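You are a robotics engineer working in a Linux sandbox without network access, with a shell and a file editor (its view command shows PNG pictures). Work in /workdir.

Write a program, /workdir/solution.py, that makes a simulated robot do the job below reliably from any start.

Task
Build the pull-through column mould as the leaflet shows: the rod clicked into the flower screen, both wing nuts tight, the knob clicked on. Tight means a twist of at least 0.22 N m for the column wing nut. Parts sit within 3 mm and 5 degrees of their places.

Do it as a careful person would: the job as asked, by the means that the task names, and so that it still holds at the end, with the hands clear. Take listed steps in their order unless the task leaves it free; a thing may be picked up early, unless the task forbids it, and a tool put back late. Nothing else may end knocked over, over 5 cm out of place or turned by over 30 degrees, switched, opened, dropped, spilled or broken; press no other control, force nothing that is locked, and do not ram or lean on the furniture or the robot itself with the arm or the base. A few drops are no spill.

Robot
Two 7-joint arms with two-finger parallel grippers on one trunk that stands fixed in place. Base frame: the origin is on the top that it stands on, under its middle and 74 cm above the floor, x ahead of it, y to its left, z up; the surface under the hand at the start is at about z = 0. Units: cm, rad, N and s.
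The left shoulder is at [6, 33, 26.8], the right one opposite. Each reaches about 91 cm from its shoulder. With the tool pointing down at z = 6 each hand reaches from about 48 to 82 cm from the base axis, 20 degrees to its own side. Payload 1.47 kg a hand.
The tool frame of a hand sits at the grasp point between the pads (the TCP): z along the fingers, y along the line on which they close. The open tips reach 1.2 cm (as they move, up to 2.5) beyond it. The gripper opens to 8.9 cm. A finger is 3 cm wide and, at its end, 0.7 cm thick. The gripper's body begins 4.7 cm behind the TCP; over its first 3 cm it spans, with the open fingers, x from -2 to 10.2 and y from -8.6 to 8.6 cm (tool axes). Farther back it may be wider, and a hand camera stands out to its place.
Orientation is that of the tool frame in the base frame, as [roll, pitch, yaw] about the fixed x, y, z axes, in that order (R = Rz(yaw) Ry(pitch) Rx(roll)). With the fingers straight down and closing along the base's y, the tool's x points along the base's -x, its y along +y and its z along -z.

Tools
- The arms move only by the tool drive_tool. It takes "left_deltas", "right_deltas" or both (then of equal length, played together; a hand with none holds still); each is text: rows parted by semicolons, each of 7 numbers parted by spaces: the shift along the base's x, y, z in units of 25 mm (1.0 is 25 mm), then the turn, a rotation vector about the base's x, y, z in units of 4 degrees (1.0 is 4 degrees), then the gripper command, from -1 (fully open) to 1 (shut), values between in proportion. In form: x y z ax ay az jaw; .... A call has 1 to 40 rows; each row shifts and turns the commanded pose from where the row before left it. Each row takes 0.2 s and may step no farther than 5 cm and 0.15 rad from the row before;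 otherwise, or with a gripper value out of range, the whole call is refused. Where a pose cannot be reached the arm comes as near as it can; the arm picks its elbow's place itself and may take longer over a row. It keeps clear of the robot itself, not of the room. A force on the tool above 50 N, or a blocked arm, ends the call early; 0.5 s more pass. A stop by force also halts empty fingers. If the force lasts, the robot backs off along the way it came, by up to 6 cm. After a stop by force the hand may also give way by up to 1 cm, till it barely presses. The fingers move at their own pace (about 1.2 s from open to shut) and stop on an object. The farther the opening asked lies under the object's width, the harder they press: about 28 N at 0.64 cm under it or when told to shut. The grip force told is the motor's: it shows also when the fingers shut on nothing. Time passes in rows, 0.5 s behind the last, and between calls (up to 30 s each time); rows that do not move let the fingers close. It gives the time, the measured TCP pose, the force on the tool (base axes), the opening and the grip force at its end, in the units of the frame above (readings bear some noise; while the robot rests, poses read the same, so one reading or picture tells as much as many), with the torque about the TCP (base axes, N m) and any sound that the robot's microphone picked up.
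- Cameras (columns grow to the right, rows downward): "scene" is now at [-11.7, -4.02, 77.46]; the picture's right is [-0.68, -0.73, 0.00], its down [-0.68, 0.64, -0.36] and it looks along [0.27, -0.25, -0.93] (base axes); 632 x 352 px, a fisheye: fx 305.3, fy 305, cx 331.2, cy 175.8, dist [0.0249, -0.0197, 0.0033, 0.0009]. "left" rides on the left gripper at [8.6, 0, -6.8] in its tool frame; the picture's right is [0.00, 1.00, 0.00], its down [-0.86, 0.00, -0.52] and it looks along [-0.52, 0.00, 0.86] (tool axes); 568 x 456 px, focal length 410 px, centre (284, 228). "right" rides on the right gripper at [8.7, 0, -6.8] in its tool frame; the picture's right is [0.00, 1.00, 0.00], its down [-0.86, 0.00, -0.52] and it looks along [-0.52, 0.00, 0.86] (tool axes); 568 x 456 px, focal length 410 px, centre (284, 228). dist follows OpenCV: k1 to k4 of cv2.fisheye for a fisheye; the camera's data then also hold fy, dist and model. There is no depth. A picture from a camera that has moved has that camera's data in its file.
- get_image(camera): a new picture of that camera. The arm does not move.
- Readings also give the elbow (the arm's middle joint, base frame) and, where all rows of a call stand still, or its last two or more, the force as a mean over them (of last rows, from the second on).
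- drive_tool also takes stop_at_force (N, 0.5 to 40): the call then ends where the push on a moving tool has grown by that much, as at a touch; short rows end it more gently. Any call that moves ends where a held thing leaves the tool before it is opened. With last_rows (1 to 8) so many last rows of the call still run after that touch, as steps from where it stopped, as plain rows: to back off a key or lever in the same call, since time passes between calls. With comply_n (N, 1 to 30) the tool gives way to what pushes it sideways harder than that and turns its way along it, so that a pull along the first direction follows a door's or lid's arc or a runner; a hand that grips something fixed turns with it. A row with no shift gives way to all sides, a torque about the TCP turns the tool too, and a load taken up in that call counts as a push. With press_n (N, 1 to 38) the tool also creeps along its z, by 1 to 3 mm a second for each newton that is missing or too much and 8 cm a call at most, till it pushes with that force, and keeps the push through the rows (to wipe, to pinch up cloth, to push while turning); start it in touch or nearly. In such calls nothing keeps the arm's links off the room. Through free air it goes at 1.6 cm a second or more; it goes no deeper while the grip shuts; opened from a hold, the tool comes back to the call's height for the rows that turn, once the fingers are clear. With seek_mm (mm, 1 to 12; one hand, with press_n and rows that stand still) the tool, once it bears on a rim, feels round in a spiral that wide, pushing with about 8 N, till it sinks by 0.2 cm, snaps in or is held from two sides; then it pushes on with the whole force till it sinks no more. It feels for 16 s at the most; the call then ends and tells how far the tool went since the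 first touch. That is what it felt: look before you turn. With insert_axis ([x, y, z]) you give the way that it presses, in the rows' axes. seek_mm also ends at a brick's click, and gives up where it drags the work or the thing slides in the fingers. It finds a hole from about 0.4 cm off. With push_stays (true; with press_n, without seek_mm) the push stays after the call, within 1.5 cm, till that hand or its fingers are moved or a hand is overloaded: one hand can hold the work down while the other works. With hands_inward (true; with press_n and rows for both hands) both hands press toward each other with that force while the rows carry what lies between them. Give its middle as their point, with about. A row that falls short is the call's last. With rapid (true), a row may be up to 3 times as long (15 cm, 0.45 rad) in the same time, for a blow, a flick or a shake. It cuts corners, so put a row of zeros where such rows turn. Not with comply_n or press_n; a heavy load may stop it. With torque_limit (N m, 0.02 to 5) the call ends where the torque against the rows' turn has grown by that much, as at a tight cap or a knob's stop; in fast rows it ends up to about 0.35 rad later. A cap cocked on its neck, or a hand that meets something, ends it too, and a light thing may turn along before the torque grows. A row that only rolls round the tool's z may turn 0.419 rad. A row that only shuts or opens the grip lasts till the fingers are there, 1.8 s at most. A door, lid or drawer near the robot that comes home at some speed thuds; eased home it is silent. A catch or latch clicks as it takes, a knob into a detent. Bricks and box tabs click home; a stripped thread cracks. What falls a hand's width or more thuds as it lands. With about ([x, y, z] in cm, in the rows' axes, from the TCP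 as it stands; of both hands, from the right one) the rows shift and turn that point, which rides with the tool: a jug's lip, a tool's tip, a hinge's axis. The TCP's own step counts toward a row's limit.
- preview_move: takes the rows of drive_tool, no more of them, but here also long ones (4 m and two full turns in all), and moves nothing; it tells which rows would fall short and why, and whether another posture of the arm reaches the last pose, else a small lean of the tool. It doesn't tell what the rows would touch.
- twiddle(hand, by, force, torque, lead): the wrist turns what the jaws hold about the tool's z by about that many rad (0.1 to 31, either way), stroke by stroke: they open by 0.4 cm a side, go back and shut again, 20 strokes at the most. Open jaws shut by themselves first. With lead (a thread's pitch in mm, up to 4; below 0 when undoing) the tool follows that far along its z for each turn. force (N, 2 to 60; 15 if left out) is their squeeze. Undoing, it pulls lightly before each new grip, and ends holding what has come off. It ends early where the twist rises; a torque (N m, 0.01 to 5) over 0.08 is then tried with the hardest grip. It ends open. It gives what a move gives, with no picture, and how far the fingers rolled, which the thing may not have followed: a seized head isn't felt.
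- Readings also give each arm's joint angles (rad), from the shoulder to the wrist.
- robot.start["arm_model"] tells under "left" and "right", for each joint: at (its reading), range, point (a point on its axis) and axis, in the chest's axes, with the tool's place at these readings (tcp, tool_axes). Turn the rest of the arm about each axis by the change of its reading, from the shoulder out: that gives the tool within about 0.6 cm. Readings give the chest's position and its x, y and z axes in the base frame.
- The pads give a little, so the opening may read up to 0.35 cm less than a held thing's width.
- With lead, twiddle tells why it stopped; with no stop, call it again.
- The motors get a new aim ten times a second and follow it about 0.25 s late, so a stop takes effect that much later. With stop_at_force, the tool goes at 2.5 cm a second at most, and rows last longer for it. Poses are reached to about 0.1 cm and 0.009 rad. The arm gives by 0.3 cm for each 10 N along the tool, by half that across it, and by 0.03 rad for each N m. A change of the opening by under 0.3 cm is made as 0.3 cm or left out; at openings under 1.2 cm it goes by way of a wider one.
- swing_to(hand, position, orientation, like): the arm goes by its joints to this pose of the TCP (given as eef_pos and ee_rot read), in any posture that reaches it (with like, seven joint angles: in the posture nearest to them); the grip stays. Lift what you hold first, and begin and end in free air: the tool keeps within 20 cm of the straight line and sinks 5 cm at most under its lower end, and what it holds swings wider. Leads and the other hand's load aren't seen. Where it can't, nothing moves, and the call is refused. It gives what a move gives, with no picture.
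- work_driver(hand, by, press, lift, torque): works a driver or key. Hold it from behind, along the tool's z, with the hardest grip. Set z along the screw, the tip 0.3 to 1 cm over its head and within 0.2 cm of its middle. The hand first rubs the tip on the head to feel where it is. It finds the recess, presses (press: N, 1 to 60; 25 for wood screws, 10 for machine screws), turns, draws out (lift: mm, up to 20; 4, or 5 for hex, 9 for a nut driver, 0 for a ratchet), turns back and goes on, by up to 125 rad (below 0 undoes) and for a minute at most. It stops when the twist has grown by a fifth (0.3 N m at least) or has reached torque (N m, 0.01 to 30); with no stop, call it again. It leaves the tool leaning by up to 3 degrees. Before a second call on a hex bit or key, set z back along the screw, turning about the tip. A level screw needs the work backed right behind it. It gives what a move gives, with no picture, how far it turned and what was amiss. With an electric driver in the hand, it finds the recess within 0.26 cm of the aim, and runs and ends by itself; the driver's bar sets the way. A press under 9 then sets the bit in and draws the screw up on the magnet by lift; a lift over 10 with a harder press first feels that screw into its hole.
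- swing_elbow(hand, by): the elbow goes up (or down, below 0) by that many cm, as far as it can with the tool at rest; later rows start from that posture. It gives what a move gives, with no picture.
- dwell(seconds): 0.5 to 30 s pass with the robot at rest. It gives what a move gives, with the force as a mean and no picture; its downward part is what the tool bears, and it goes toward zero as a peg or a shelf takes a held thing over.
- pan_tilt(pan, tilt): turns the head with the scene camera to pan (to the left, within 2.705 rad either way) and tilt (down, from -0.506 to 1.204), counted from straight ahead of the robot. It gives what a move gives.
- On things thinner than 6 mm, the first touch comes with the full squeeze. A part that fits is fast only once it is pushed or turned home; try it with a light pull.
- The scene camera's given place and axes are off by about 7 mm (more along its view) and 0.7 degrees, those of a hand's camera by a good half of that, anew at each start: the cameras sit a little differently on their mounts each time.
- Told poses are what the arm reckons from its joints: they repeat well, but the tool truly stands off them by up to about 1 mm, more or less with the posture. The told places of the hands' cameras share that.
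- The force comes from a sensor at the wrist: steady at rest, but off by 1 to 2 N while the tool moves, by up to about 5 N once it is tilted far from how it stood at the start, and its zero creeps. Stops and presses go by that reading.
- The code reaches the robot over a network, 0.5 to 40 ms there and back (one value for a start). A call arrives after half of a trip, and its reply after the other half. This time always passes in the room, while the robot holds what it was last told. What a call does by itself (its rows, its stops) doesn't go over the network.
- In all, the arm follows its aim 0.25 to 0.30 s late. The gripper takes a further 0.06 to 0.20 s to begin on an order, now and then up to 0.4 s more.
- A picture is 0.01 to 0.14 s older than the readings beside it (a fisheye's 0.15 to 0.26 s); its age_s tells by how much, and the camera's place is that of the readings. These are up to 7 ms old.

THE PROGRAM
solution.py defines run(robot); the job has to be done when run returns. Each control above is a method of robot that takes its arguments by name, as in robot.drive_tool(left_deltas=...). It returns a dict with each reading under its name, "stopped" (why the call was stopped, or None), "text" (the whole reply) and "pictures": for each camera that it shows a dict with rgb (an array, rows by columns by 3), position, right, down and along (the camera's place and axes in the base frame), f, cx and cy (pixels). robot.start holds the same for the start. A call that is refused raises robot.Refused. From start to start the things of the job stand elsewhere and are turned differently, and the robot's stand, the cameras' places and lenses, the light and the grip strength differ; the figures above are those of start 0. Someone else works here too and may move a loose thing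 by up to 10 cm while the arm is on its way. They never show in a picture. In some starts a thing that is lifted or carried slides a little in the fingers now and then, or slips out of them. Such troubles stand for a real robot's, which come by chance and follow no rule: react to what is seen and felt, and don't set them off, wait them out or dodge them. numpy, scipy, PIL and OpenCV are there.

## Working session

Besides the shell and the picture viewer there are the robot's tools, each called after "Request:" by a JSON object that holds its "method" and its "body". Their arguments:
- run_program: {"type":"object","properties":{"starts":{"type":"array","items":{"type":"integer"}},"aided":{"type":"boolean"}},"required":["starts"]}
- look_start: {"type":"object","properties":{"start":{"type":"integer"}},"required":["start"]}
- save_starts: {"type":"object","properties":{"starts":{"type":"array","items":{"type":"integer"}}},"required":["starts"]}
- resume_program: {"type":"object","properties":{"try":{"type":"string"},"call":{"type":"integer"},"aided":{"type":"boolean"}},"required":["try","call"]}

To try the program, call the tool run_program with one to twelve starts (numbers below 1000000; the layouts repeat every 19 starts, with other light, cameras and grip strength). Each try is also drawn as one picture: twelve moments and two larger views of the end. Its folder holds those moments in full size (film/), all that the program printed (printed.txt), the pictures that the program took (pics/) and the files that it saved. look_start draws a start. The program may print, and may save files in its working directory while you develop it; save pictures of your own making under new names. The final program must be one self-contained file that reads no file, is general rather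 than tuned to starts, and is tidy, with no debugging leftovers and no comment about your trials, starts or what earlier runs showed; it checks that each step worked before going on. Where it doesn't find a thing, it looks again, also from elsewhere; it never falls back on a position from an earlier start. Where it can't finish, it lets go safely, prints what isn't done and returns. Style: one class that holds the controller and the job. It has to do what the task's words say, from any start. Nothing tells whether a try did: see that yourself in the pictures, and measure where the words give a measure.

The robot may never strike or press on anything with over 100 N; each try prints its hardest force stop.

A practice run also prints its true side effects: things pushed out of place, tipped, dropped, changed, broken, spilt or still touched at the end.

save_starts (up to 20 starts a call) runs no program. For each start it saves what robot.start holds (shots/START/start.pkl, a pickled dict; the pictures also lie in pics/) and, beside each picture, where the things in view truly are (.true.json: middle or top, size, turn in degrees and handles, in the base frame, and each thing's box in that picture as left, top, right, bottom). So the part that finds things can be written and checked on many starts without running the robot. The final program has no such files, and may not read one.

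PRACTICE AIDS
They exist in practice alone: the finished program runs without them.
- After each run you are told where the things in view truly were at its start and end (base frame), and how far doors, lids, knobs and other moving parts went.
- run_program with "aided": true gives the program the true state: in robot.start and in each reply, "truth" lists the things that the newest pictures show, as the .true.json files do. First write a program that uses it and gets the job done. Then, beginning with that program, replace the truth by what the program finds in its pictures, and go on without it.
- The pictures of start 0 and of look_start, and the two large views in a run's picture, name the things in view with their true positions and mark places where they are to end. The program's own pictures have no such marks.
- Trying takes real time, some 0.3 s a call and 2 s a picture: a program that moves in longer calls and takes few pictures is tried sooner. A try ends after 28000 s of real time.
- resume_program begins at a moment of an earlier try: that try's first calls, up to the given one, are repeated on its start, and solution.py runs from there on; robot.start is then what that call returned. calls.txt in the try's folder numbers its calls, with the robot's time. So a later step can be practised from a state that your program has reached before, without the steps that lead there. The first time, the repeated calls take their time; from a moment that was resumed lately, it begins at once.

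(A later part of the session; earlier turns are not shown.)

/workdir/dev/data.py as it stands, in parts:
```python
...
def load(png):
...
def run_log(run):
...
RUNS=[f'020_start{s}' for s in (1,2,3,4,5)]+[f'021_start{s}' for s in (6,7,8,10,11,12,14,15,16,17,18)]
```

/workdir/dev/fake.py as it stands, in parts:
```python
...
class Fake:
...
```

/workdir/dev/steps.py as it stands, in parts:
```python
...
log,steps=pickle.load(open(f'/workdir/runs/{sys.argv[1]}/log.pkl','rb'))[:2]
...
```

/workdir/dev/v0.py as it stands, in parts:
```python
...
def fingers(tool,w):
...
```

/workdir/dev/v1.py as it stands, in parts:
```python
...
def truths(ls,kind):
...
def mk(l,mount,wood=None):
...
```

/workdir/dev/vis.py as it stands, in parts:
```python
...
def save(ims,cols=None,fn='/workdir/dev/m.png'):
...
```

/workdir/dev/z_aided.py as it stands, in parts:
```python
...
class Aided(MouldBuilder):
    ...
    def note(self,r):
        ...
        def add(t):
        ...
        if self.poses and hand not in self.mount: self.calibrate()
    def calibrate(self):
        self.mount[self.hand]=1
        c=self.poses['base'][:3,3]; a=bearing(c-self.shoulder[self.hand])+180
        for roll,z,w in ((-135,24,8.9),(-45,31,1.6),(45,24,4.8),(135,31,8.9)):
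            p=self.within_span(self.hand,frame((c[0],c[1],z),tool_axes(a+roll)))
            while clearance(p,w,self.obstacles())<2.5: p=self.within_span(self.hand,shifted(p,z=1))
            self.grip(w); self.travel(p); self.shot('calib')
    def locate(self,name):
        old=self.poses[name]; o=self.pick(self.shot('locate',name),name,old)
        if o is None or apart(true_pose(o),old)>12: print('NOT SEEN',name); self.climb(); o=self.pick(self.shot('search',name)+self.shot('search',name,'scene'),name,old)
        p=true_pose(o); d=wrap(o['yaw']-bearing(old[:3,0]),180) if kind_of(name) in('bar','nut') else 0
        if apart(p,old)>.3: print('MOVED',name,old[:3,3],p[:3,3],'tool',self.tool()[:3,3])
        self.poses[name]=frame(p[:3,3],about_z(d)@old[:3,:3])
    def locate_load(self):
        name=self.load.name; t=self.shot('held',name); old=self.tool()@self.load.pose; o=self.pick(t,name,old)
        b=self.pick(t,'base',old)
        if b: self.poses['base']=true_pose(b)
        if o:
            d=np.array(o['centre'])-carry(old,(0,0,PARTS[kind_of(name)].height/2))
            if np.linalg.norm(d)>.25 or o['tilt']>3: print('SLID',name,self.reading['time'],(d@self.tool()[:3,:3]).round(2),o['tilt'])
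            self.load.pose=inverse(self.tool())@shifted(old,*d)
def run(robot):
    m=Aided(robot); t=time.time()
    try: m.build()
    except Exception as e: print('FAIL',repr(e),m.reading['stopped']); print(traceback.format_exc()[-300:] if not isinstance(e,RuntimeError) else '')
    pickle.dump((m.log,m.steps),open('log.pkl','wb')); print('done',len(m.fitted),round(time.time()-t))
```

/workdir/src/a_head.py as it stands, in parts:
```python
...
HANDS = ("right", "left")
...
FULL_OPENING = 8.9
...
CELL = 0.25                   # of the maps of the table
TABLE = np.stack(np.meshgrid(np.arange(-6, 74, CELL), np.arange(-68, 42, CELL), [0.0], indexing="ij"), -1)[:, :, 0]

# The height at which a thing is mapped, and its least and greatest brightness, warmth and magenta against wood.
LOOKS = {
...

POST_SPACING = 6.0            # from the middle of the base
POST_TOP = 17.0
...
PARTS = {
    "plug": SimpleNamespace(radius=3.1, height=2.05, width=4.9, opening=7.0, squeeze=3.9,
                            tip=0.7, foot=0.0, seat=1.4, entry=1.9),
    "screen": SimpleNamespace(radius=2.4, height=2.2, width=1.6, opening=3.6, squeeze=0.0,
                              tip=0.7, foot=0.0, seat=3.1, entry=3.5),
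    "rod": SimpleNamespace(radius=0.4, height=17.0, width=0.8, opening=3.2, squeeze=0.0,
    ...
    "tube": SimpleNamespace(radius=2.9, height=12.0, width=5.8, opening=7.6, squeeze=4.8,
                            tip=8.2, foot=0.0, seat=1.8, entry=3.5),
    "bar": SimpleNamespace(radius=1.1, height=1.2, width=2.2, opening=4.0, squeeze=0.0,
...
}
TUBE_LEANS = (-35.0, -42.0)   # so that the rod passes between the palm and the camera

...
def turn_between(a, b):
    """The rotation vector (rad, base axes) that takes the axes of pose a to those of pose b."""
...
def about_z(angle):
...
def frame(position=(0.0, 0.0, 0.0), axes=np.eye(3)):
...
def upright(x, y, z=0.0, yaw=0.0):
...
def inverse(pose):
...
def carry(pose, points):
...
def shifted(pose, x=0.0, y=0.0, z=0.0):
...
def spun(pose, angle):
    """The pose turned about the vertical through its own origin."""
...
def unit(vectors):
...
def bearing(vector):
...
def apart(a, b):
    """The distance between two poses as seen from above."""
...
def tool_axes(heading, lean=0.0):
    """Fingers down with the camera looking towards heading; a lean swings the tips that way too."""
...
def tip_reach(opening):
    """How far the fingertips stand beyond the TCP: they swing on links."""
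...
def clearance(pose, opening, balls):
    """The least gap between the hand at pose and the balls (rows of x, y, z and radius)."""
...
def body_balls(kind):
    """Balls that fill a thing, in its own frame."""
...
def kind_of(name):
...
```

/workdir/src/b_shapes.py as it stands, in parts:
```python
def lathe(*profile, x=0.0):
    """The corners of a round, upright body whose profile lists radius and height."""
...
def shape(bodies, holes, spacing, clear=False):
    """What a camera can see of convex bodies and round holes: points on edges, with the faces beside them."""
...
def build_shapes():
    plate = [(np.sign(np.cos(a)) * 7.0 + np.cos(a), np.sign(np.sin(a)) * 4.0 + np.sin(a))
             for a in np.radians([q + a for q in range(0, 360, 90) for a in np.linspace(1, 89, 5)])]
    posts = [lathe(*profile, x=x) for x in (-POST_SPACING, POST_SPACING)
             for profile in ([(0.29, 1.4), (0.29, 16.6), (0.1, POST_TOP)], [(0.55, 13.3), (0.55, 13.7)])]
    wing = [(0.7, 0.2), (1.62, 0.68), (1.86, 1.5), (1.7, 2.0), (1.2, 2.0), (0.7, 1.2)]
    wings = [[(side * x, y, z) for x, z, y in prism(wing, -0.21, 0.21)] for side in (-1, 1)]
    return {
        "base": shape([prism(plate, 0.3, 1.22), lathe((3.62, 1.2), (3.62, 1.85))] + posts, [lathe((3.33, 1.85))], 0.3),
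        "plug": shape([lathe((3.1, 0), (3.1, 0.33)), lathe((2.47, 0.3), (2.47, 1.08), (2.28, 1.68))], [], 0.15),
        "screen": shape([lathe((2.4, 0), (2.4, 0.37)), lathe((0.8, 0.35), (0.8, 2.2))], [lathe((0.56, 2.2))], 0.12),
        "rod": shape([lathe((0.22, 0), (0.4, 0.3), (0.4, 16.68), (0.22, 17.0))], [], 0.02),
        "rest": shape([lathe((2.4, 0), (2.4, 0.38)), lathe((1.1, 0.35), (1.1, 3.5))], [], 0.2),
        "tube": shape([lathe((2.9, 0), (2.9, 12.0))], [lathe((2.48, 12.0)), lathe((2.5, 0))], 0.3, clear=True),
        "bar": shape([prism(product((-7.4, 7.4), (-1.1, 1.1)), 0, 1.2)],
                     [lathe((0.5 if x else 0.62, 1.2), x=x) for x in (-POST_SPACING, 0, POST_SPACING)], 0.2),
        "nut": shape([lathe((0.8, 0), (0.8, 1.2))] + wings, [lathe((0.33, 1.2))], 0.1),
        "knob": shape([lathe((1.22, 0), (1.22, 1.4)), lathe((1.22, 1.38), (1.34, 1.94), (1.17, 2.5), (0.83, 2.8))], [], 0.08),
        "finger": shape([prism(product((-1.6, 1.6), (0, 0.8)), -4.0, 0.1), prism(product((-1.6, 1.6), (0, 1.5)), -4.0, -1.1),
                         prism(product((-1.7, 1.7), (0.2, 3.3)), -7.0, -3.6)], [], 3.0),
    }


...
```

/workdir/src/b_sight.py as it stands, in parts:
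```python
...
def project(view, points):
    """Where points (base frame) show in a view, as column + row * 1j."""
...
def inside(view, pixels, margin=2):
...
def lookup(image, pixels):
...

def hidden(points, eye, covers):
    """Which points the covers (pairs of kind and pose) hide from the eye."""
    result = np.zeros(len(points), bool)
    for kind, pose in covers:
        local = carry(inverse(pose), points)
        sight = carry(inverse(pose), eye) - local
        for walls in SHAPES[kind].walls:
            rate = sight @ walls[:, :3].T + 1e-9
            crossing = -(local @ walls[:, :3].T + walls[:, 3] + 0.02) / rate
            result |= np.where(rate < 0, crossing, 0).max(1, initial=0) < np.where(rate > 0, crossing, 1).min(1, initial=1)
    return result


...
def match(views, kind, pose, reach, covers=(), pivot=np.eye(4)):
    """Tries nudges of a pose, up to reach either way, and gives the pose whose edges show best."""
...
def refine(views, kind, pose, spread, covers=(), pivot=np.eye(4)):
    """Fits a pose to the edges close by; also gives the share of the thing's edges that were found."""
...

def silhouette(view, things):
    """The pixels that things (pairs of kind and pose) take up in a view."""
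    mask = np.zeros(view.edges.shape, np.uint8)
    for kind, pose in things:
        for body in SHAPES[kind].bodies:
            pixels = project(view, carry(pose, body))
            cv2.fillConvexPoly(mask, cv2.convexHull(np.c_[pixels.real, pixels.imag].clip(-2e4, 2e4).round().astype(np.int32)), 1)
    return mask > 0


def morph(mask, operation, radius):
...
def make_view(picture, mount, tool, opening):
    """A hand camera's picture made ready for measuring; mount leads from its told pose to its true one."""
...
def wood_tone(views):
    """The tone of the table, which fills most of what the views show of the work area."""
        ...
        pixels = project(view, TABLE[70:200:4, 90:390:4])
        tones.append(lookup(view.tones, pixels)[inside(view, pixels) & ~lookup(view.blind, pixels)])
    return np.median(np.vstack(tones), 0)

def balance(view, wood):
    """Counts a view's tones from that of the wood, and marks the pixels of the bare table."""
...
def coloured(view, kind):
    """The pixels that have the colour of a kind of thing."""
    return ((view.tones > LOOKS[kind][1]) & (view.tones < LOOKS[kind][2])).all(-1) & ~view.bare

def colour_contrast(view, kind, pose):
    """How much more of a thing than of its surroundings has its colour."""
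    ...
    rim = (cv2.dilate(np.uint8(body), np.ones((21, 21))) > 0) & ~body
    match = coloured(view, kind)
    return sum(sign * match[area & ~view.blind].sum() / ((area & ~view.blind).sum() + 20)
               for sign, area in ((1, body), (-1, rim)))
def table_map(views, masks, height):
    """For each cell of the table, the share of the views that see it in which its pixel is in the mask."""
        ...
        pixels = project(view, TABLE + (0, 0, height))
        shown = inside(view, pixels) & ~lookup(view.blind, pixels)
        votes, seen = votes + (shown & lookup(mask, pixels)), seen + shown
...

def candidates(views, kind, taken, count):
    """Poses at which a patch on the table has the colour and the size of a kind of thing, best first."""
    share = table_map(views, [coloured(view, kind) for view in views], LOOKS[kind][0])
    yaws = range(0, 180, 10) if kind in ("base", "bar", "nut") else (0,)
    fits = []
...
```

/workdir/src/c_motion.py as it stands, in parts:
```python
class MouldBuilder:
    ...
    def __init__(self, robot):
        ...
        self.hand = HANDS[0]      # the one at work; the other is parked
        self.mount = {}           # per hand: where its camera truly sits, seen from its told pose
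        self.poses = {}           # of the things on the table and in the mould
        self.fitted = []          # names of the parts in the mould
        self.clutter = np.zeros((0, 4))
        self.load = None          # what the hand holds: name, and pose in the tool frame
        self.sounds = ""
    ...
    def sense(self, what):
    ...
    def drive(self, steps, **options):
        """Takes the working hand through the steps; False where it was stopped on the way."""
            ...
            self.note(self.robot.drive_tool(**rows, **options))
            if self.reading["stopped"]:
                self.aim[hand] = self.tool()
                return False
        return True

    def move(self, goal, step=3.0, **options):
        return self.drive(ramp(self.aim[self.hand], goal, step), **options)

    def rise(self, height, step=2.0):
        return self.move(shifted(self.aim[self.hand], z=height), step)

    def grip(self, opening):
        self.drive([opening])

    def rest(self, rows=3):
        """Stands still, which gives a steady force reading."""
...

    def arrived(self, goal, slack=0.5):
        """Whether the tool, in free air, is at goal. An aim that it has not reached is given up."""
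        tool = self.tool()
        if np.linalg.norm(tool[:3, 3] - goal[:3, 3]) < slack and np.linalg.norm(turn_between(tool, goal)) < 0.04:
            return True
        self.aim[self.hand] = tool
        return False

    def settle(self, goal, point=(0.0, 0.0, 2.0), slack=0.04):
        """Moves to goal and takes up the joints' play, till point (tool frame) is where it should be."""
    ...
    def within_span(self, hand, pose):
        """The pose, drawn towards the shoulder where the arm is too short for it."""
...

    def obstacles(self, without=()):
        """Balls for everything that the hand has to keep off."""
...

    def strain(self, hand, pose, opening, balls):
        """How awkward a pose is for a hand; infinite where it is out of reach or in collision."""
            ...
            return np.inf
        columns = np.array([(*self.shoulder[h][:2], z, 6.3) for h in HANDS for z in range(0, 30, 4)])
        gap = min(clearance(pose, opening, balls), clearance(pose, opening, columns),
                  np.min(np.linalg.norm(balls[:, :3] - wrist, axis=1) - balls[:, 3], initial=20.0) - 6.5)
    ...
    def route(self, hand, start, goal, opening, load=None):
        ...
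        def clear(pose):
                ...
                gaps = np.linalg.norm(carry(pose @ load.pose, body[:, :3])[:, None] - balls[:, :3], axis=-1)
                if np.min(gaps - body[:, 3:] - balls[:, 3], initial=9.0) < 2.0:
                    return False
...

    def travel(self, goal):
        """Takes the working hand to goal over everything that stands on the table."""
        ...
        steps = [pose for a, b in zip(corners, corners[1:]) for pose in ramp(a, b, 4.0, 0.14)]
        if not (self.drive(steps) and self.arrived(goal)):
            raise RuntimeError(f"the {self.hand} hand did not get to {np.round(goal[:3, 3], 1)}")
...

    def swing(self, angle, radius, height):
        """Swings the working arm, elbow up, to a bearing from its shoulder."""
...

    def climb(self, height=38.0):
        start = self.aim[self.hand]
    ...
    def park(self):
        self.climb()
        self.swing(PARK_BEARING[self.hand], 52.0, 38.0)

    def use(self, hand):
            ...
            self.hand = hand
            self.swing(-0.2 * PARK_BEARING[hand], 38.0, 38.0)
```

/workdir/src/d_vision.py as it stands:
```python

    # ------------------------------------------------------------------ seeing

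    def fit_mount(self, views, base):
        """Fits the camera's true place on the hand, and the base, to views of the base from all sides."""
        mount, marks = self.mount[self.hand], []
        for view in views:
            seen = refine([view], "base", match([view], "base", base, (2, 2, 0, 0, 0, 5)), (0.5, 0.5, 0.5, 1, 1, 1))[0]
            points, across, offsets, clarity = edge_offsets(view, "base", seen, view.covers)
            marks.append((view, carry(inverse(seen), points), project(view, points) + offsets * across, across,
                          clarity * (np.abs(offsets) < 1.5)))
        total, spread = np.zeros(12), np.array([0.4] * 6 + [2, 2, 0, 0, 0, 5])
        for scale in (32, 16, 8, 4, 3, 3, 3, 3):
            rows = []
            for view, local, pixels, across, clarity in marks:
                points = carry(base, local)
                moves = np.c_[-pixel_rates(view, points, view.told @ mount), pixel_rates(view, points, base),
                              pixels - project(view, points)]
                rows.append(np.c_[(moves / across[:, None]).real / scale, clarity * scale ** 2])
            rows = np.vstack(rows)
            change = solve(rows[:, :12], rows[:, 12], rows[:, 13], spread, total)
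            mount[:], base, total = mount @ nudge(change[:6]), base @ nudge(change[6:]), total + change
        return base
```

View /workdir/dev/m.png

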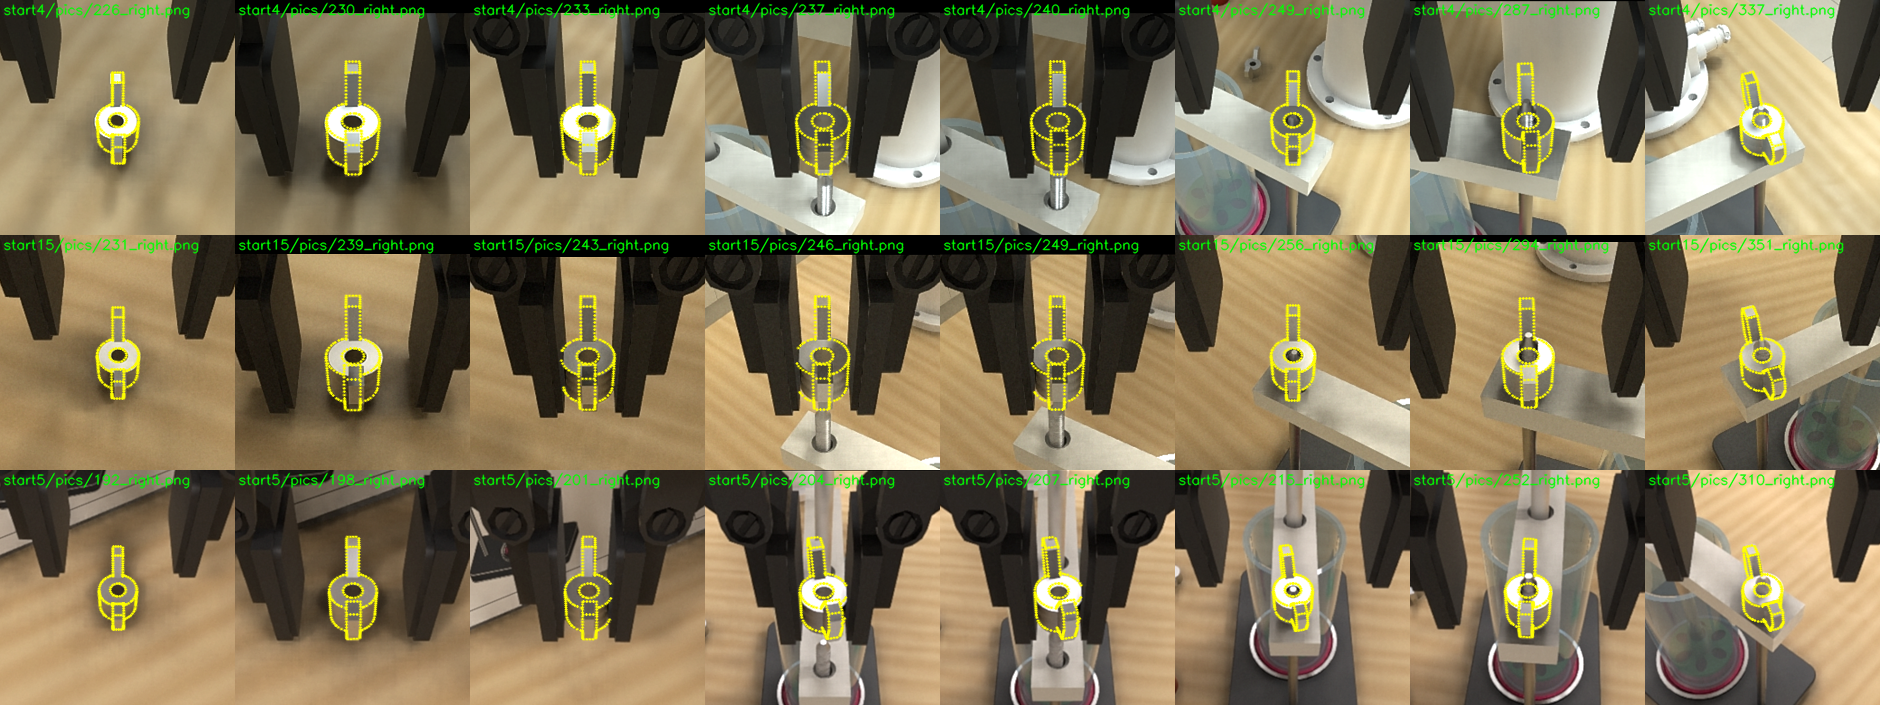

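```bash
cd /workdir/dev && python3 - <<'E'
import pickle,subprocess
for r,k in (('021_start17','nut'),('021_start8','tube'),('021_start10','tube')):
    st=pickle.load(open(f'/workdir/runs/{r}/log.pkl','rb'))[1]
    print(subprocess.run(['python3','steps.py',r,str(st[-4]['t']),'9999',k],capture_output=True,text=True).stdout)
E
```

```text
424.9 r [ 20.18 -14.07   2.74] h-69 l0 3.56 [-0.6, 0.2, -0.1]   [([20.1, -14.0, 1.0], 111.0, 0)]
426.3 r [ 20.18 -14.04   2.71] h-69 l0 1.59 [-0.4, 0.3, 0.0]   [([20.1, -13.9, 1.0], 111.0, 0)]
427.8 r [ 20.14 -14.05   7.2 ] h-69 l0 1.59 [-0.2, 0.3, -0.1]   [([20.1, -14.0, 5.5], 111.0, 0)]
430.6 r [ 28.51 -15.8   22.92] h-115 l0 0.0 [-0.5, 0.3, -0.3] row 12 (right hand): the held thing left the tool  [([26.8, -14.9, 1.0], 99.0, 0)]

168.4 r [29.36  2.74 11.19] h-129 l-35 7.64 [0.6, -1.5, 0.9]   [([30.2, 3.7, 6.0], 36.0, 0)]
169.2 r [29.39  2.74 10.84] h-129 l-35 7.64 [0.3, -1.5, 1.1]   [([30.2, 3.7, 6.0], 36.0, 0)]
170.8 r [29.36  2.75 10.86] h-129 l-35 5.73 [0.0, -1.8, 3.2]   [([30.1, 3.7, 6.0], 36.0, 0)]
172.6 r [29.31  2.69 15.37] h-129 l-35 4.83 [0.4, -1.5, 0.5] row 5 (right hand): the held thing left the tool;  [([30.1, 3.3, 6.0], 40.0, 0)]

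148.7 r [ 37.91 -16.21  10.38] h-151 l-0 7.64 [0.3, -0.2, 0.3]   [([37.9, -16.2, 6.0], -31.0, 0)]
150.0 r [ 37.9  -16.21  10.38] h-151 l-0 5.75 [0.2, -0.2, 0.1]   [([37.9, -16.2, 6.0], -31.0, 0)]
151.6 r [ 37.84 -16.17  14.95] h-151 l-0 5.67 [0.4, -0.1, -0.9]   [([37.9, -16.2, 7.8], -27.0, 1)]
154.9 r [39.03 -2.78 13.01] h-151 l-1 5.67 [-2.0, -2.2, 11.4]   [([39.1, -2.7, 6.0], -27.0, 0)]
```

```bash
cd /workdir && python3 - <<'E'
p='src/b_shapes.py'; s=open(p).read()
s=s.replace('''        "rod": shape([lathe((0.22, 0), (0.4, 0.3), (0.4, 16.68), (0.22, 17.0))], [], 0.02),''',
'''        # The rod's polished sides mirror their surroundings, so its flat top counts several times.
        "rod": shape([lathe((0.23, 0), (0.39, 0.3), (0.39, 16.68), (0.23, 17.0))], [lathe((0.23, 17.0))] * 6, 0.1),''')
open(p,'w').write(s)

p='src/a_head.py'; s=open(p).read()
a=s.index('# The height at which a thing is mapped'); b=s.index('POST_SPACING =')
s=s[:a]+'''SURVEY = ((24, -51), (43, -42), (28, -21), (43, -13), (39, 11), (20, 7))

# level: height at which a thing is mapped; low and high: its brightness, warmth and magenta against wood;
# afar and close: the least score at which it counts as seen from above and from close by;
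# turn: how far its turn may be misjudged at first (0 where it is round).
LOOKS = {kind: SimpleNamespace(**dict(zip(("level", "low", "high", "afar", "close", "turn"), row))) for kind, *row in (
    ("base", 1.2, (-9, -9, -0.1), (-0.25, -0.2, 0.2), 0.25, 0.25, 10),
    ("plug", 1.0, (-9, -0.2, 0.4), (9, 0.48, 9), 0.35, 0.38, 0),
    ("screen", 0.4, (-9, -9, -9), (9, 0.0, -0.17), 0.33, 0.42, 0),
    ("knob", 1.5, (-9, 0.42, 0.25), (9, 9, 9), 0.24, 0.40, 0),
    ("bar", 1.0, (-0.5, -9, -0.05), (9, -0.19, 0.15), 0.38, 0.36, 10),
    ("rest", 0.4, (-9, -9, -0.1), (-0.5, -0.15, 0.2), 0.31, 0.35, 0),
    ("rod", 0.4, (-1.2, -9, -0.1), (9, 0.1, 0.15), 0.15, 0.30, 0),
    ("tube", 6.0, (-0.8, -0.5, -0.08), (0.5, 0.15, 0.08), 0.16, 0.20, 0),
    ("nut", 1.2, (-1.2, -9, -0.05), (9, -0.13, 0.15), 0.15, 0.40, 90))}

'''+s[b:]
s=s.replace('tip=8.2, foot=0.0, seat=1.8','tip=8.6, foot=0.0, seat=1.8')
s=s.replace('TUBE_LEANS = (-35.0, -42.0)   # so that the rod passes between the palm and the camera','TUBE_LEANS = (-28, -22, -35, 22, 28)    # so that the top of the rod passes the palm\nSTEPS = ("plug", "screen", "rod", "tube", "bar", "first nut", "second nut", "knob")')
open(p,'w').write(s)

p='src/b_sight.py'; s=open(p).read()
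s=s.replace('LOOKS[kind][1]','LOOKS[kind].low').replace('LOOKS[kind][2]','LOOKS[kind].high').replace('LOOKS[kind][0]','LOOKS[kind].level')
s=s.replace('''def silhouette(view, things):''','''def best_fit(views, kind, guess, reaches, spread, covers=(), pivot=np.eye(4)):
    """The pose and edge share from the best of several searches; a later, wider one has to do clearly better."""
    best = None
    for reach in reaches:
        fit = refine(views, kind, match(views, kind, guess, reach, covers, pivot), spread, covers, pivot)
        if best is None or fit[1] > best[1] + 0.05:
            best = fit
    return best


def silhouette(view, things):''')
s=s.replace('yaws = range(0, 180, 10) if kind in ("base", "bar", "nut") else (0,)','yaws = range(0, 180, 10) if LOOKS[kind].turn else (0,)')
s=s.replace('''    match = coloured(view, kind)
    return sum(sign * match[''','''    colour = coloured(view, kind)
    return sum(sign * colour[''')
open(p,'w').write(s)

p='src/d_vision.py'; s=open(p).read()
fm=s[s.index('    def fit_mount'):]
s='''
    # ------------------------------------------------------------------ seeing

    def look(self):
        """A view from the working hand's camera, taken at rest."""
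        self.rest(1)
        picture = self.robot.get_image(camera=self.hand)["pictures"][self.hand]
        view = make_view(picture, self.mount[self.hand], self.tool(), float(self.sense("width")))
        if self.hand in self.wood:
            balance(view, self.wood[self.hand])
        return view

    def look_down(self, place):
        """A view of the table from high above a place, or from as near to there as the arm gets."""
        shoulder = self.shoulder[self.hand][:2]
        arm = place - shoulder
        position = (*shoulder + unit(arm) * max(np.linalg.norm(arm), 24.0), 42.5)
        self.travel(self.within_span(self.hand, frame(position, tool_axes(bearing(arm) + 180, -22))), slack=4.0)
        return self.look()

'''+fm+'''
    def calibrate(self):
        """Circles over the base to learn how the working hand's camera sits on its mount."""
        hand, middle = self.hand, self.poses["base"][:3, 3]
        self.grip(FULL_OPENING)
        views = []
        for roll, height in ((-135, 24), (-45, 31), (45, 24), (135, 31)):
            pose = frame((*middle[:2], height), tool_axes(bearing(middle - self.shoulder[hand]) + 180 + roll))
            while clearance(self.within_span(hand, pose), FULL_OPENING, self.obstacles()) < 2.5:
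                pose = shifted(pose, z=1.0)
            self.travel(self.within_span(hand, pose), slack=4.0)
            views.append(self.look())
        self.wood.setdefault(hand, wood_tone(views))
        self.put("base", self.fit_mount(views, self.fit_mount(views, self.poses["base"])))
        if not self.check("base", views[-1]):
            raise RuntimeError(f"the {hand} camera does not make out the base")
        self.calibrated.append(hand)

    def chart(self, views):
        """Maps the bare table, and the wide areas where there is none: the floor and the standing leaflets."""
        self.bare |= table_map(views, [view.bare for view in views], 0.0) > 0
        wide = cv2.morphologyEx(np.uint8(~self.bare), cv2.MORPH_OPEN, np.ones((57, 57)))
        self.off_table = (wide > 0) | (TABLE[..., 0] < -2.5) | footprint(self.columns)
        ahead = cv2.erode(wide, np.ones((1, 9))) * (TABLE[..., 0] > 35)
        balls = []
        for column in range(0, TABLE.shape[1], 6):
            if ahead[:, column].any() and np.mean(wide[56:164, column]) < 0.5:
                x, y, _ = TABLE[ahead[:, column].argmax(), column]
                balls += [(x + LEAFLET_FOOT + side * max(0.0, LEAFLET_FOOT * (1 - z / LEAFLET_TOP) - 2.15), y, z, 2.2)
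                          for z in range(0, 25, 3) for side in (-1, 1)]
        self.leaflets = np.reshape(balls, (-1, 4))

    def find(self, name, views):
        """Looks for a thing all over the table that the views show; False where it is not there."""
        kind = kind_of(name)
        taken = self.off_table | footprint(self.bodies([name, "rod"]))
        reach = np.array((3.0 if kind == "bar" else 1.5, 1.5, 0, 0, 0, LOOKS[kind].turn))
        reach[:2] *= 0.5 if kind == "nut" else 1.0
        found = []
        for guess in candidates(views, kind, taken, 8):
            showing = [view for view in views if shows(view, project(view, guess[:3, 3]))]
            if showing:
                pose = best_fit(showing, kind, guess, [reach], np.minimum(reach, 5) / 3)[0]
                edges = np.mean([refine([view], kind, pose, (0.3, 0.3, 0, 0, 0, 0))[1] for view in showing])
                found.append((edges * np.mean([colour_contrast(view, kind, pose) for view in showing]), pose))
        score, pose = max(found, key=lambda option: option[0], default=(0.0, None))
        self.trace("find", name, score, pose)
        if score > LOOKS[kind].afar:
            self.put(name, pose)
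        return score > LOOKS[kind].afar

    def search(self, name):
        """Finds a thing from above: round where it was last, then all over the table from new places."""
        near = [self.poses[name][:2, 3]] if name in self.poses else []
        for place in near + [np.add(place, (3, -4)) for place in SURVEY]:
            across = about_z(bearing(place - self.shoulder[self.hand][:2]))[:2, 1]
            views = [self.look_down(place + 7.0 * side * across) for side in (-1, 1)]
            self.chart(views)
            if self.find(name, views):
                return
        raise RuntimeError(f"the {name} is nowhere to be seen")

    def survey(self):
        """Looks the table over for the parts, and for whatever else the hands have to keep off."""
        views = [self.look_down(np.array(place)) for place in SURVEY]
        self.wood[self.hand] = wood_tone(views)
        for view in views:
            balance(view, self.wood[self.hand])
        self.chart(views)
        if not any(self.find("base", [view]) for view in sorted(views, key=lambda v: -coloured_area(v, "base"))):
            self.search("base")
        self.calibrate()
        self.bare[:] = False
        self.chart(views)
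        for name in ("plug", "screen", "knob", "bar", "rest", "tube", "first nut", "second nut"):
            if not self.find(name, views):
                self.search(name)
        self.poses["rod"] = shifted(self.poses["rest"], z=PARTS["rod"].foot)
        strange = [~view.bare & ~morph(silhouette(view, self.others()), cv2.MORPH_DILATE, 6) for view in views]
        cells = (table_map(views, strange, 1.0) > 0.6) & ~morph(self.off_table, cv2.MORPH_DILATE, 2.0 / CELL)
        self.clutter = np.reshape([(x, y, 1.5, 0.9) for x, y, _ in TABLE[::4, ::4][cells[::4, ::4]]], (-1, 4))

    def others(self, name=None):
        """Kind and pose of every known thing but one."""
        poses = {**self.poses, **({self.load.name: self.tool() @ self.load.pose} if self.load else {})}
        return [(kind_of(other), pose) for other, pose in poses.items() if other != name]

    def put(self, name, pose):
        """Notes where a thing is; what stands on it goes along."""
        if name in self.poses:
            if pose[:2, 0] @ self.poses[name][:2, 0] < 0 and pose[2, 2] > 0.999:
                pose = spun(pose, 180)
            in_rest = name == "rest" and "rod" in self.poses and apart(self.poses["rod"], self.poses["rest"]) < 0.5
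            for rider in self.fitted if name == "base" else ["rod"] * int(in_rest):
                self.poses[rider] = pose @ inverse(self.poses[name]) @ self.poses[rider]
        self.poses[name] = pose

    def check(self, name, view):
        """Measures a thing afresh close to its known pose; False where it is not there."""
        kind = kind_of(name)
        wide = np.array((1.0, 1.0, 0, 0, 0, LOOKS[kind].turn / 2))
        pose, share = best_fit([view], kind, self.poses[name], [0.35 * wide, wide], np.minimum(wide, 9) / 3,
                               self.others(name))
        self.trace("check", name, share, pose)
        if share > LOOKS[kind].close:
            self.put(name, pose)
        return share > LOOKS[kind].close

    def locate(self, name):
        """Measures a thing where it stood, else searches for it; False where the hand had to leave for that."""
        if name == "rod" and apart(self.poses["rod"], self.poses["rest"]) < 0.5:
            name = "rest"
        if self.check(name, self.look()):
            return True
        self.search(name)
        return False

    def locate_load(self):
        """Measures how the load sits in the fingers, where it may have slid or turned; gives the view."""
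        view = self.look()
        name = self.load.name
        kind, pose = kind_of(name), self.tool() @ self.load.pose
        pinch = carry(self.tool(), (0, 0, tip_reach(PARTS[kind].width) - 0.8))
        pivot = inverse(pose) @ frame(pinch, about_z(bearing(-self.tool()[:3, 0])))
        play, turn = float(kind != "rod"), 20.0 * (kind == "nut")
        reaches = [(0, 0, 0.4, 0, 3 * play, turn), (0, 0, 1.2, 0, 8 * play, turn), (0, 0, 3.0, 0, 3 * play, 0)]
        spread = (0.08 * play, 0.05, 0.3, 0.5, 1.5 * play, LOOKS[kind].turn / 20)
        pose, share = best_fit([view], kind, pose, reaches, spread, pivot=pivot)
        self.trace("held", name, share, pose)
        if share > 0.7 * LOOKS[kind].close:
            self.load.pose = inverse(self.tool()) @ pose
        return view

'''
s=s.replace('''        if not any(self.find("base", [view]) for view in sorted(views, key=lambda v: -coloured_area(v, "base"))):''','''        if not any(self.find("base", [view]) for view in views):''')
open(p,'w').write(s)

p='src/b_sight.py'; s=open(p).read()
s=s.replace('''def hidden(points''','''def shows(view, pixels):
    """Which pixels lie in a view and clear of the fingers."""
    return inside(view, pixels) & ~lookup(view.blind, pixels)


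def hidden(points''')
s=s.replace("[inside(view, pixels) & ~lookup(view.blind, pixels)])","[shows(view, pixels)])").replace("shown = inside(view, pixels) & ~lookup(view.blind, pixels)","shown = shows(view, pixels)")
s=s.replace('''def candidates(''','''def footprint(balls):
    """The cells of the table that lie under balls."""
    cells = np.zeros(TABLE.shape[:2], np.uint8)
    for row, column, _, radius in np.round((balls - (*TABLE[0, 0], -0.5)) / CELL).astype(int).tolist():
        cv2.circle(cells, (column, row), radius, 1, -1)
    return cells > 0


def candidates(''')
open(p,'w').write(s)

p='src/a_head.py'; s=open(p).read()
s=s.replace('POST_SPACING = ','LEAFLET_FOOT = 9.65           # from the front edge of a standing leaflet to its ridge\nLEAFLET_TOP = 26.5\nPOST_SPACING = ',1)
open(p,'w').write(s)

p='src/c_motion.py'; s=open(p).read()
s=s.replace('''        self.mount = {}           # per hand: where its camera truly sits, seen from its told pose
''','''        self.columns = np.array([(x, y, z, 6.3) for x, y, _ in (chest, *self.shoulder.values()) for z in range(0, 30, 4)])
        self.mount = {h: np.eye(4) for h in HANDS}    # where a camera truly sits, seen from its told pose
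        self.calibrated = []
        self.wood = {}            # per hand: the tone of the table in its camera
        self.bare = np.zeros(TABLE.shape[:2], bool)
        self.off_table = ~self.bare
''')
s=s.replace("        self.clutter = np.zeros((0, 4))\n","        self.leaflets = self.clutter = np.zeros((0, 4))\n")
s=s.replace('''        columns = np.array([(*self.shoulder[h][:2], z, 6.3) for h in HANDS for z in range(0, 30, 4)])
        gap = min(clearance(pose, opening, balls), clearance(pose, opening, columns),''','''        gap = min(clearance(pose, opening, balls), clearance(pose, opening, self.columns),''')
a=s.index('    def obstacles('); b=s.index('    def strain(')
s=s[:a]+'''    def bodies(self, without=()):
        """Balls for the things of the job, apart from the load."""
        balls = [np.zeros((0, 4))]
        for name, pose in self.poses.items():
            if name not in without and not (self.load and self.load.name == name):
                body = body_balls(kind_of(name))
                balls.append(np.c_[carry(pose, body[:, :3]), body[:, 3]])
        return np.vstack(balls)

    def obstacles(self, without=()):
        """Balls for everything that the hand has to keep off."""
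        return np.vstack([self.leaflets, self.clutter, self.bodies(without)])

'''+s[b:]
s=s.replace('''            if self.reading["stopped"]:
                self.aim[hand] = self.tool()
                return False
        return True
''','''            if self.reading["stopped"]:
                self.aim[hand] = self.tool()
            self.check_load()
            if self.reading["stopped"]:
                return False
        return True

    def check_load(self):
        if self.load and self.sense("width") < PARTS[kind_of(self.load.name)].width - 0.55:
            lost, self.load = self.load, None
            self.poses[lost.name] = upright(*(self.tool() @ lost.pose)[:2, 3])
            raise RuntimeError(f"the {lost.name} slipped out of the fingers")
''')
s=s.replace('''np.linalg.norm(turn_between(tool, goal)) < 0.04:
            return True
        self.aim[self.hand] = tool
        return False''','''XX''')
a=s.index('    def arrived('); b=s.index('    def settle(')
s=s[:a]+'''    def miss(self, goal):
        """How far the tool, in free air, is from goal. An aim that it has not reached is given up."""
        tool = self.tool()
        miss = max(np.linalg.norm(tool[:3, 3] - goal[:3, 3]), 12 * np.linalg.norm(turn_between(tool, goal)))
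        if miss > 0.5:
            self.aim[self.hand] = tool
        return miss

'''+s[b:]
s=s.replace("def travel(self, goal):","def travel(self, goal, slack=0.5):").replace("if not (self.drive(steps) and self.arrived(goal)):","if not self.drive(steps) or self.miss(goal) > slack:")
s=s.replace("initial=9.0) < 2.0:","initial=9.0) < 3.5:")
a=s.index('    def swing('); b=s.index('    def climb(')
s=s[:a]+'''    def swing(self, goal, radius, height=38.0):
        """Swings the working arm, elbow up and in short arcs, to a bearing from its shoulder."""
        hand = self.hand
        start = bearing(self.tool()[:3, 3] - self.shoulder[hand])
        for angle in np.linspace(start, goal, int(abs(goal - start) / 70) + 2)[1:]:
            position = (*self.shoulder[hand][:2] + radius * about_z(angle)[:2, 0], height)
            orientation = Rotation.from_matrix(tool_axes(angle + 180)).as_euler("xyz")
            first_joint = np.radians(angle) * self.robot.start["arm_model"][hand]["axis"][0][2]
            self.note(self.robot.swing_to(hand=hand, position=list(map(float, position)), orientation=orientation.tolist(),
                                          like=[float(first_joint), 0.0, 0.0, 1.7, 0.0, 1.5, 0.0]))
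            self.aim[hand] = self.tool()

'''+s[b:]
s=s.replace("52.0, 38.0)","52.0)").replace('''38.0, 38.0)
''','''38.0)
            if "base" in self.poses and hand not in self.calibrated:
                self.calibrate()
''')
open(p,'w').write(s)
E
cat > dev/t12.py <<'E'
from v1 import *
from fake import Fake
import time
class Off(MouldBuilder):
    def trace(s,*a): s.tr.append(a)
    def travel(s,*a,**k): pass
    def grip(s,*a): pass
    def look(s):
        l=s.L.pop(0); return mk(l,s.mount['right'],s.wood.get('right'))
ims=[]
for r in RUNS[int(sys.argv[1])::2]:
    log=run_log(r); m=Off(Fake(0)); m.L=log[1:11]; m.tr=[]; t=time.time()
    try: m.survey()
    except IndexError: print('search needed',m.tr[-1][:3]); continue
    print(r[9:],' '.join(f"{a[1][:3]} {a[2]:.2f}/{min(apart(a[3],q) for q in truths(log[:7],kind_of(a[1]))) if a[3] is not None else -1:.1f}" for a in m.tr),len(m.leaflets),len(m.clutter),round(time.time()-t))
    pickle.dump({k:getattr(m,k) for k in('poses','leaflets','clutter','bare','off_table')},open(f'/tmp/state{r[9:]}.pkl','wb'))
    im=np.uint8(255*np.dstack([m.bare*.5,footprint(m.bodies())*.5+footprint(m.clutter)*.5,footprint(np.vstack([m.leaflets,m.clutter])-(0,0,0,.5))]))
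    for o in {o['name']:o for l in log[:7] for o in l['truth'] if 'leaflet' in o['name']}.values():
        P=carry(upright(*o['centre'][:2],0,o['yaw']),[(-21,-9.65,0),(21,-9.65,0),(21,9.65,0),(-21,9.65,0)]); cv2.polylines(im,[((P-TABLE[0,0])/CELL)[:,1::-1].astype(np.int32)],True,(255,255,255))
    ims.append(im[::-1,::-1])
if sys.argv[1]=='0': save(ims,4)
E
dev/build.sh dev/z_aided.py; cd dev; export OMP_NUM_THREADS=1; python3 t12.py 0 & python3 t12.py 1 >/tmp/o1; wait; cat /tmp/o1
```

```text
1 bas 0.61/0.5 bas 0.72/0.1 plu 0.69/0.1 scr 0.63/0.1 kno 0.53/0.2 bar 0.64/0.1 res 0.47/0.1 tub 0.34/0.1 fir 0.36/0.1 sec 0.32/0.0 846 88 6
3 bas 0.04/42.8 bas 0.14/1.8 bas 0.75/0.2 bas 0.74/0.2 plu 0.75/0.2 scr 0.67/0.2 kno 0.57/0.2 bar 0.63/0.2 res 0.52/0.2 tub 0.34/0.2 fir 0.37/0.2 sec 0.30/0.1 738 94 7
5 bas 0.55/0.7 bas 0.71/0.0 plu 0.68/0.2 scr 0.63/0.1 kno 0.56/0.1 bar 0.59/0.1 res 0.48/0.1 tub 0.41/0.1 fir 0.31/0.1 sec 0.30/0.0 756 66 6
7 bas 0.64/0.6 bas 0.72/0.1 plu 0.73/0.1 scr 0.66/0.1 kno 0.59/0.2 bar 0.64/0.2 res 0.41/0.1 tub 0.37/0.1 fir 0.34/0.1 sec 0.33/0.2 864 89 6
10 bas 0.76/0.7 bas 0.74/0.1 plu 0.72/0.1 scr 0.70/0.1 kno 0.51/0.1 bar 0.72/0.1 res 0.55/0.1 tub 0.42/0.1 fir 0.38/0.1 sec 0.34/0.0 1152 101 6
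12 bas 0.71/0.3 bas 0.77/0.0 plu 0.76/0.1 scr 0.63/0.1 kno 0.55/0.1 bar 0.62/0.1 res 0.50/0.1 tub 0.38/0.1 fir 0.38/0.0 sec 0.29/0.1 864 95 6
15 bas 0.71/0.4 bas 0.74/0.1 plu 0.73/0.3 scr 0.65/0.1 kno 0.53/0.2 bar 0.59/0.2 res 0.49/0.1 tub 0.32/0.2 fir 0.25/0.3 sec 0.17/0.3 882 93 6
17 bas 0.62/0.3 bas 0.70/0.1 plu 0.70/0.1 scr 0.65/0.1 kno 0.43/0.1 bar 0.60/0.1 res 0.44/0.1 tub 0.33/0.0 fir 0.32/0.1 sec 0.22/0.1 864 86 6
2 bas 0.05/41.8 bas 0.03/24.8 bas 0.75/0.1 bas 0.73/0.1 plu 0.74/0.2 scr 0.66/0.1 kno 0.57/0.2 bar 0.61/0.2 res 0.52/0.1 tub 0.31/0.1 fir 0.37/0.2 sec 0.31/0.2 738 72 8
4 bas 0.33/4.6 bas 0.27/0.4 plu 0.57/0.6 scr 0.63/0.4 kno 0.55/0.3 bar 0.64/0.3 res 0.51/0.3 tub 0.29/0.4 fir 0.22/0.4 sec 0.21/0.2 756 137 6
6 bas 0.71/0.5 bas 0.69/0.2 plu 0.70/0.3 scr 0.63/0.2 kno 0.52/0.2 bar 0.56/0.3 res 0.44/0.2 tub 0.26/0.2 fir 0.31/0.2 sec 0.30/0.3 1044 88 6
8 bas 0.43/0.9 bas 0.69/0.2 plu 0.69/0.3 scr 0.62/0.3 kno 0.38/0.3 bar 0.61/0.2 res 0.44/0.1 tub 0.31/0.3 fir 0.25/0.1 sec 0.22/0.2 1044 82 6
11 bas 0.02/37.7 bas 0.03/43.4 bas 0.77/0.3 bas 0.74/0.1 plu 0.64/0.1 scr 0.65/0.1 kno 0.60/0.1 bar 0.62/0.1 res 0.51/0.1 tub 0.30/0.1 fir 0.41/0.1 sec 0.38/0.1 720 85 7
14 bas 0.03/46.7 bas 0.03/36.5 bas 0.72/0.1 bas 0.69/0.1 plu 0.71/0.3 scr 0.60/0.2 kno 0.46/0.2 bar 0.58/0.3 res 0.47/0.1 tub 0.28/0.2 fir 0.29/0.2 sec 0.28/0.3 774 115 8
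16 bas 0.02/39.4 bas 0.66/0.3 bas 0.72/0.1 plu 0.69/0.1 scr 0.65/0.1 kno 0.56/0.0 bar 0.50/0.1 res 0.47/0.1 tub 0.38/0.0 fir 0.34/0.1 sec 0.33/0.0 738 65 6
18 bas 0.03/43.1 bas 0.03/63.1 bas 0.62/0.3 bas 0.70/0.0 plu 0.72/0.2 scr 0.64/0.2 kno 0.49/0.2 bar 0.57/0.1 res 0.51/0.2 tub 0.35/0.1 fir 0.35/0.1 sec 0.31/0.2 738 132 8
```

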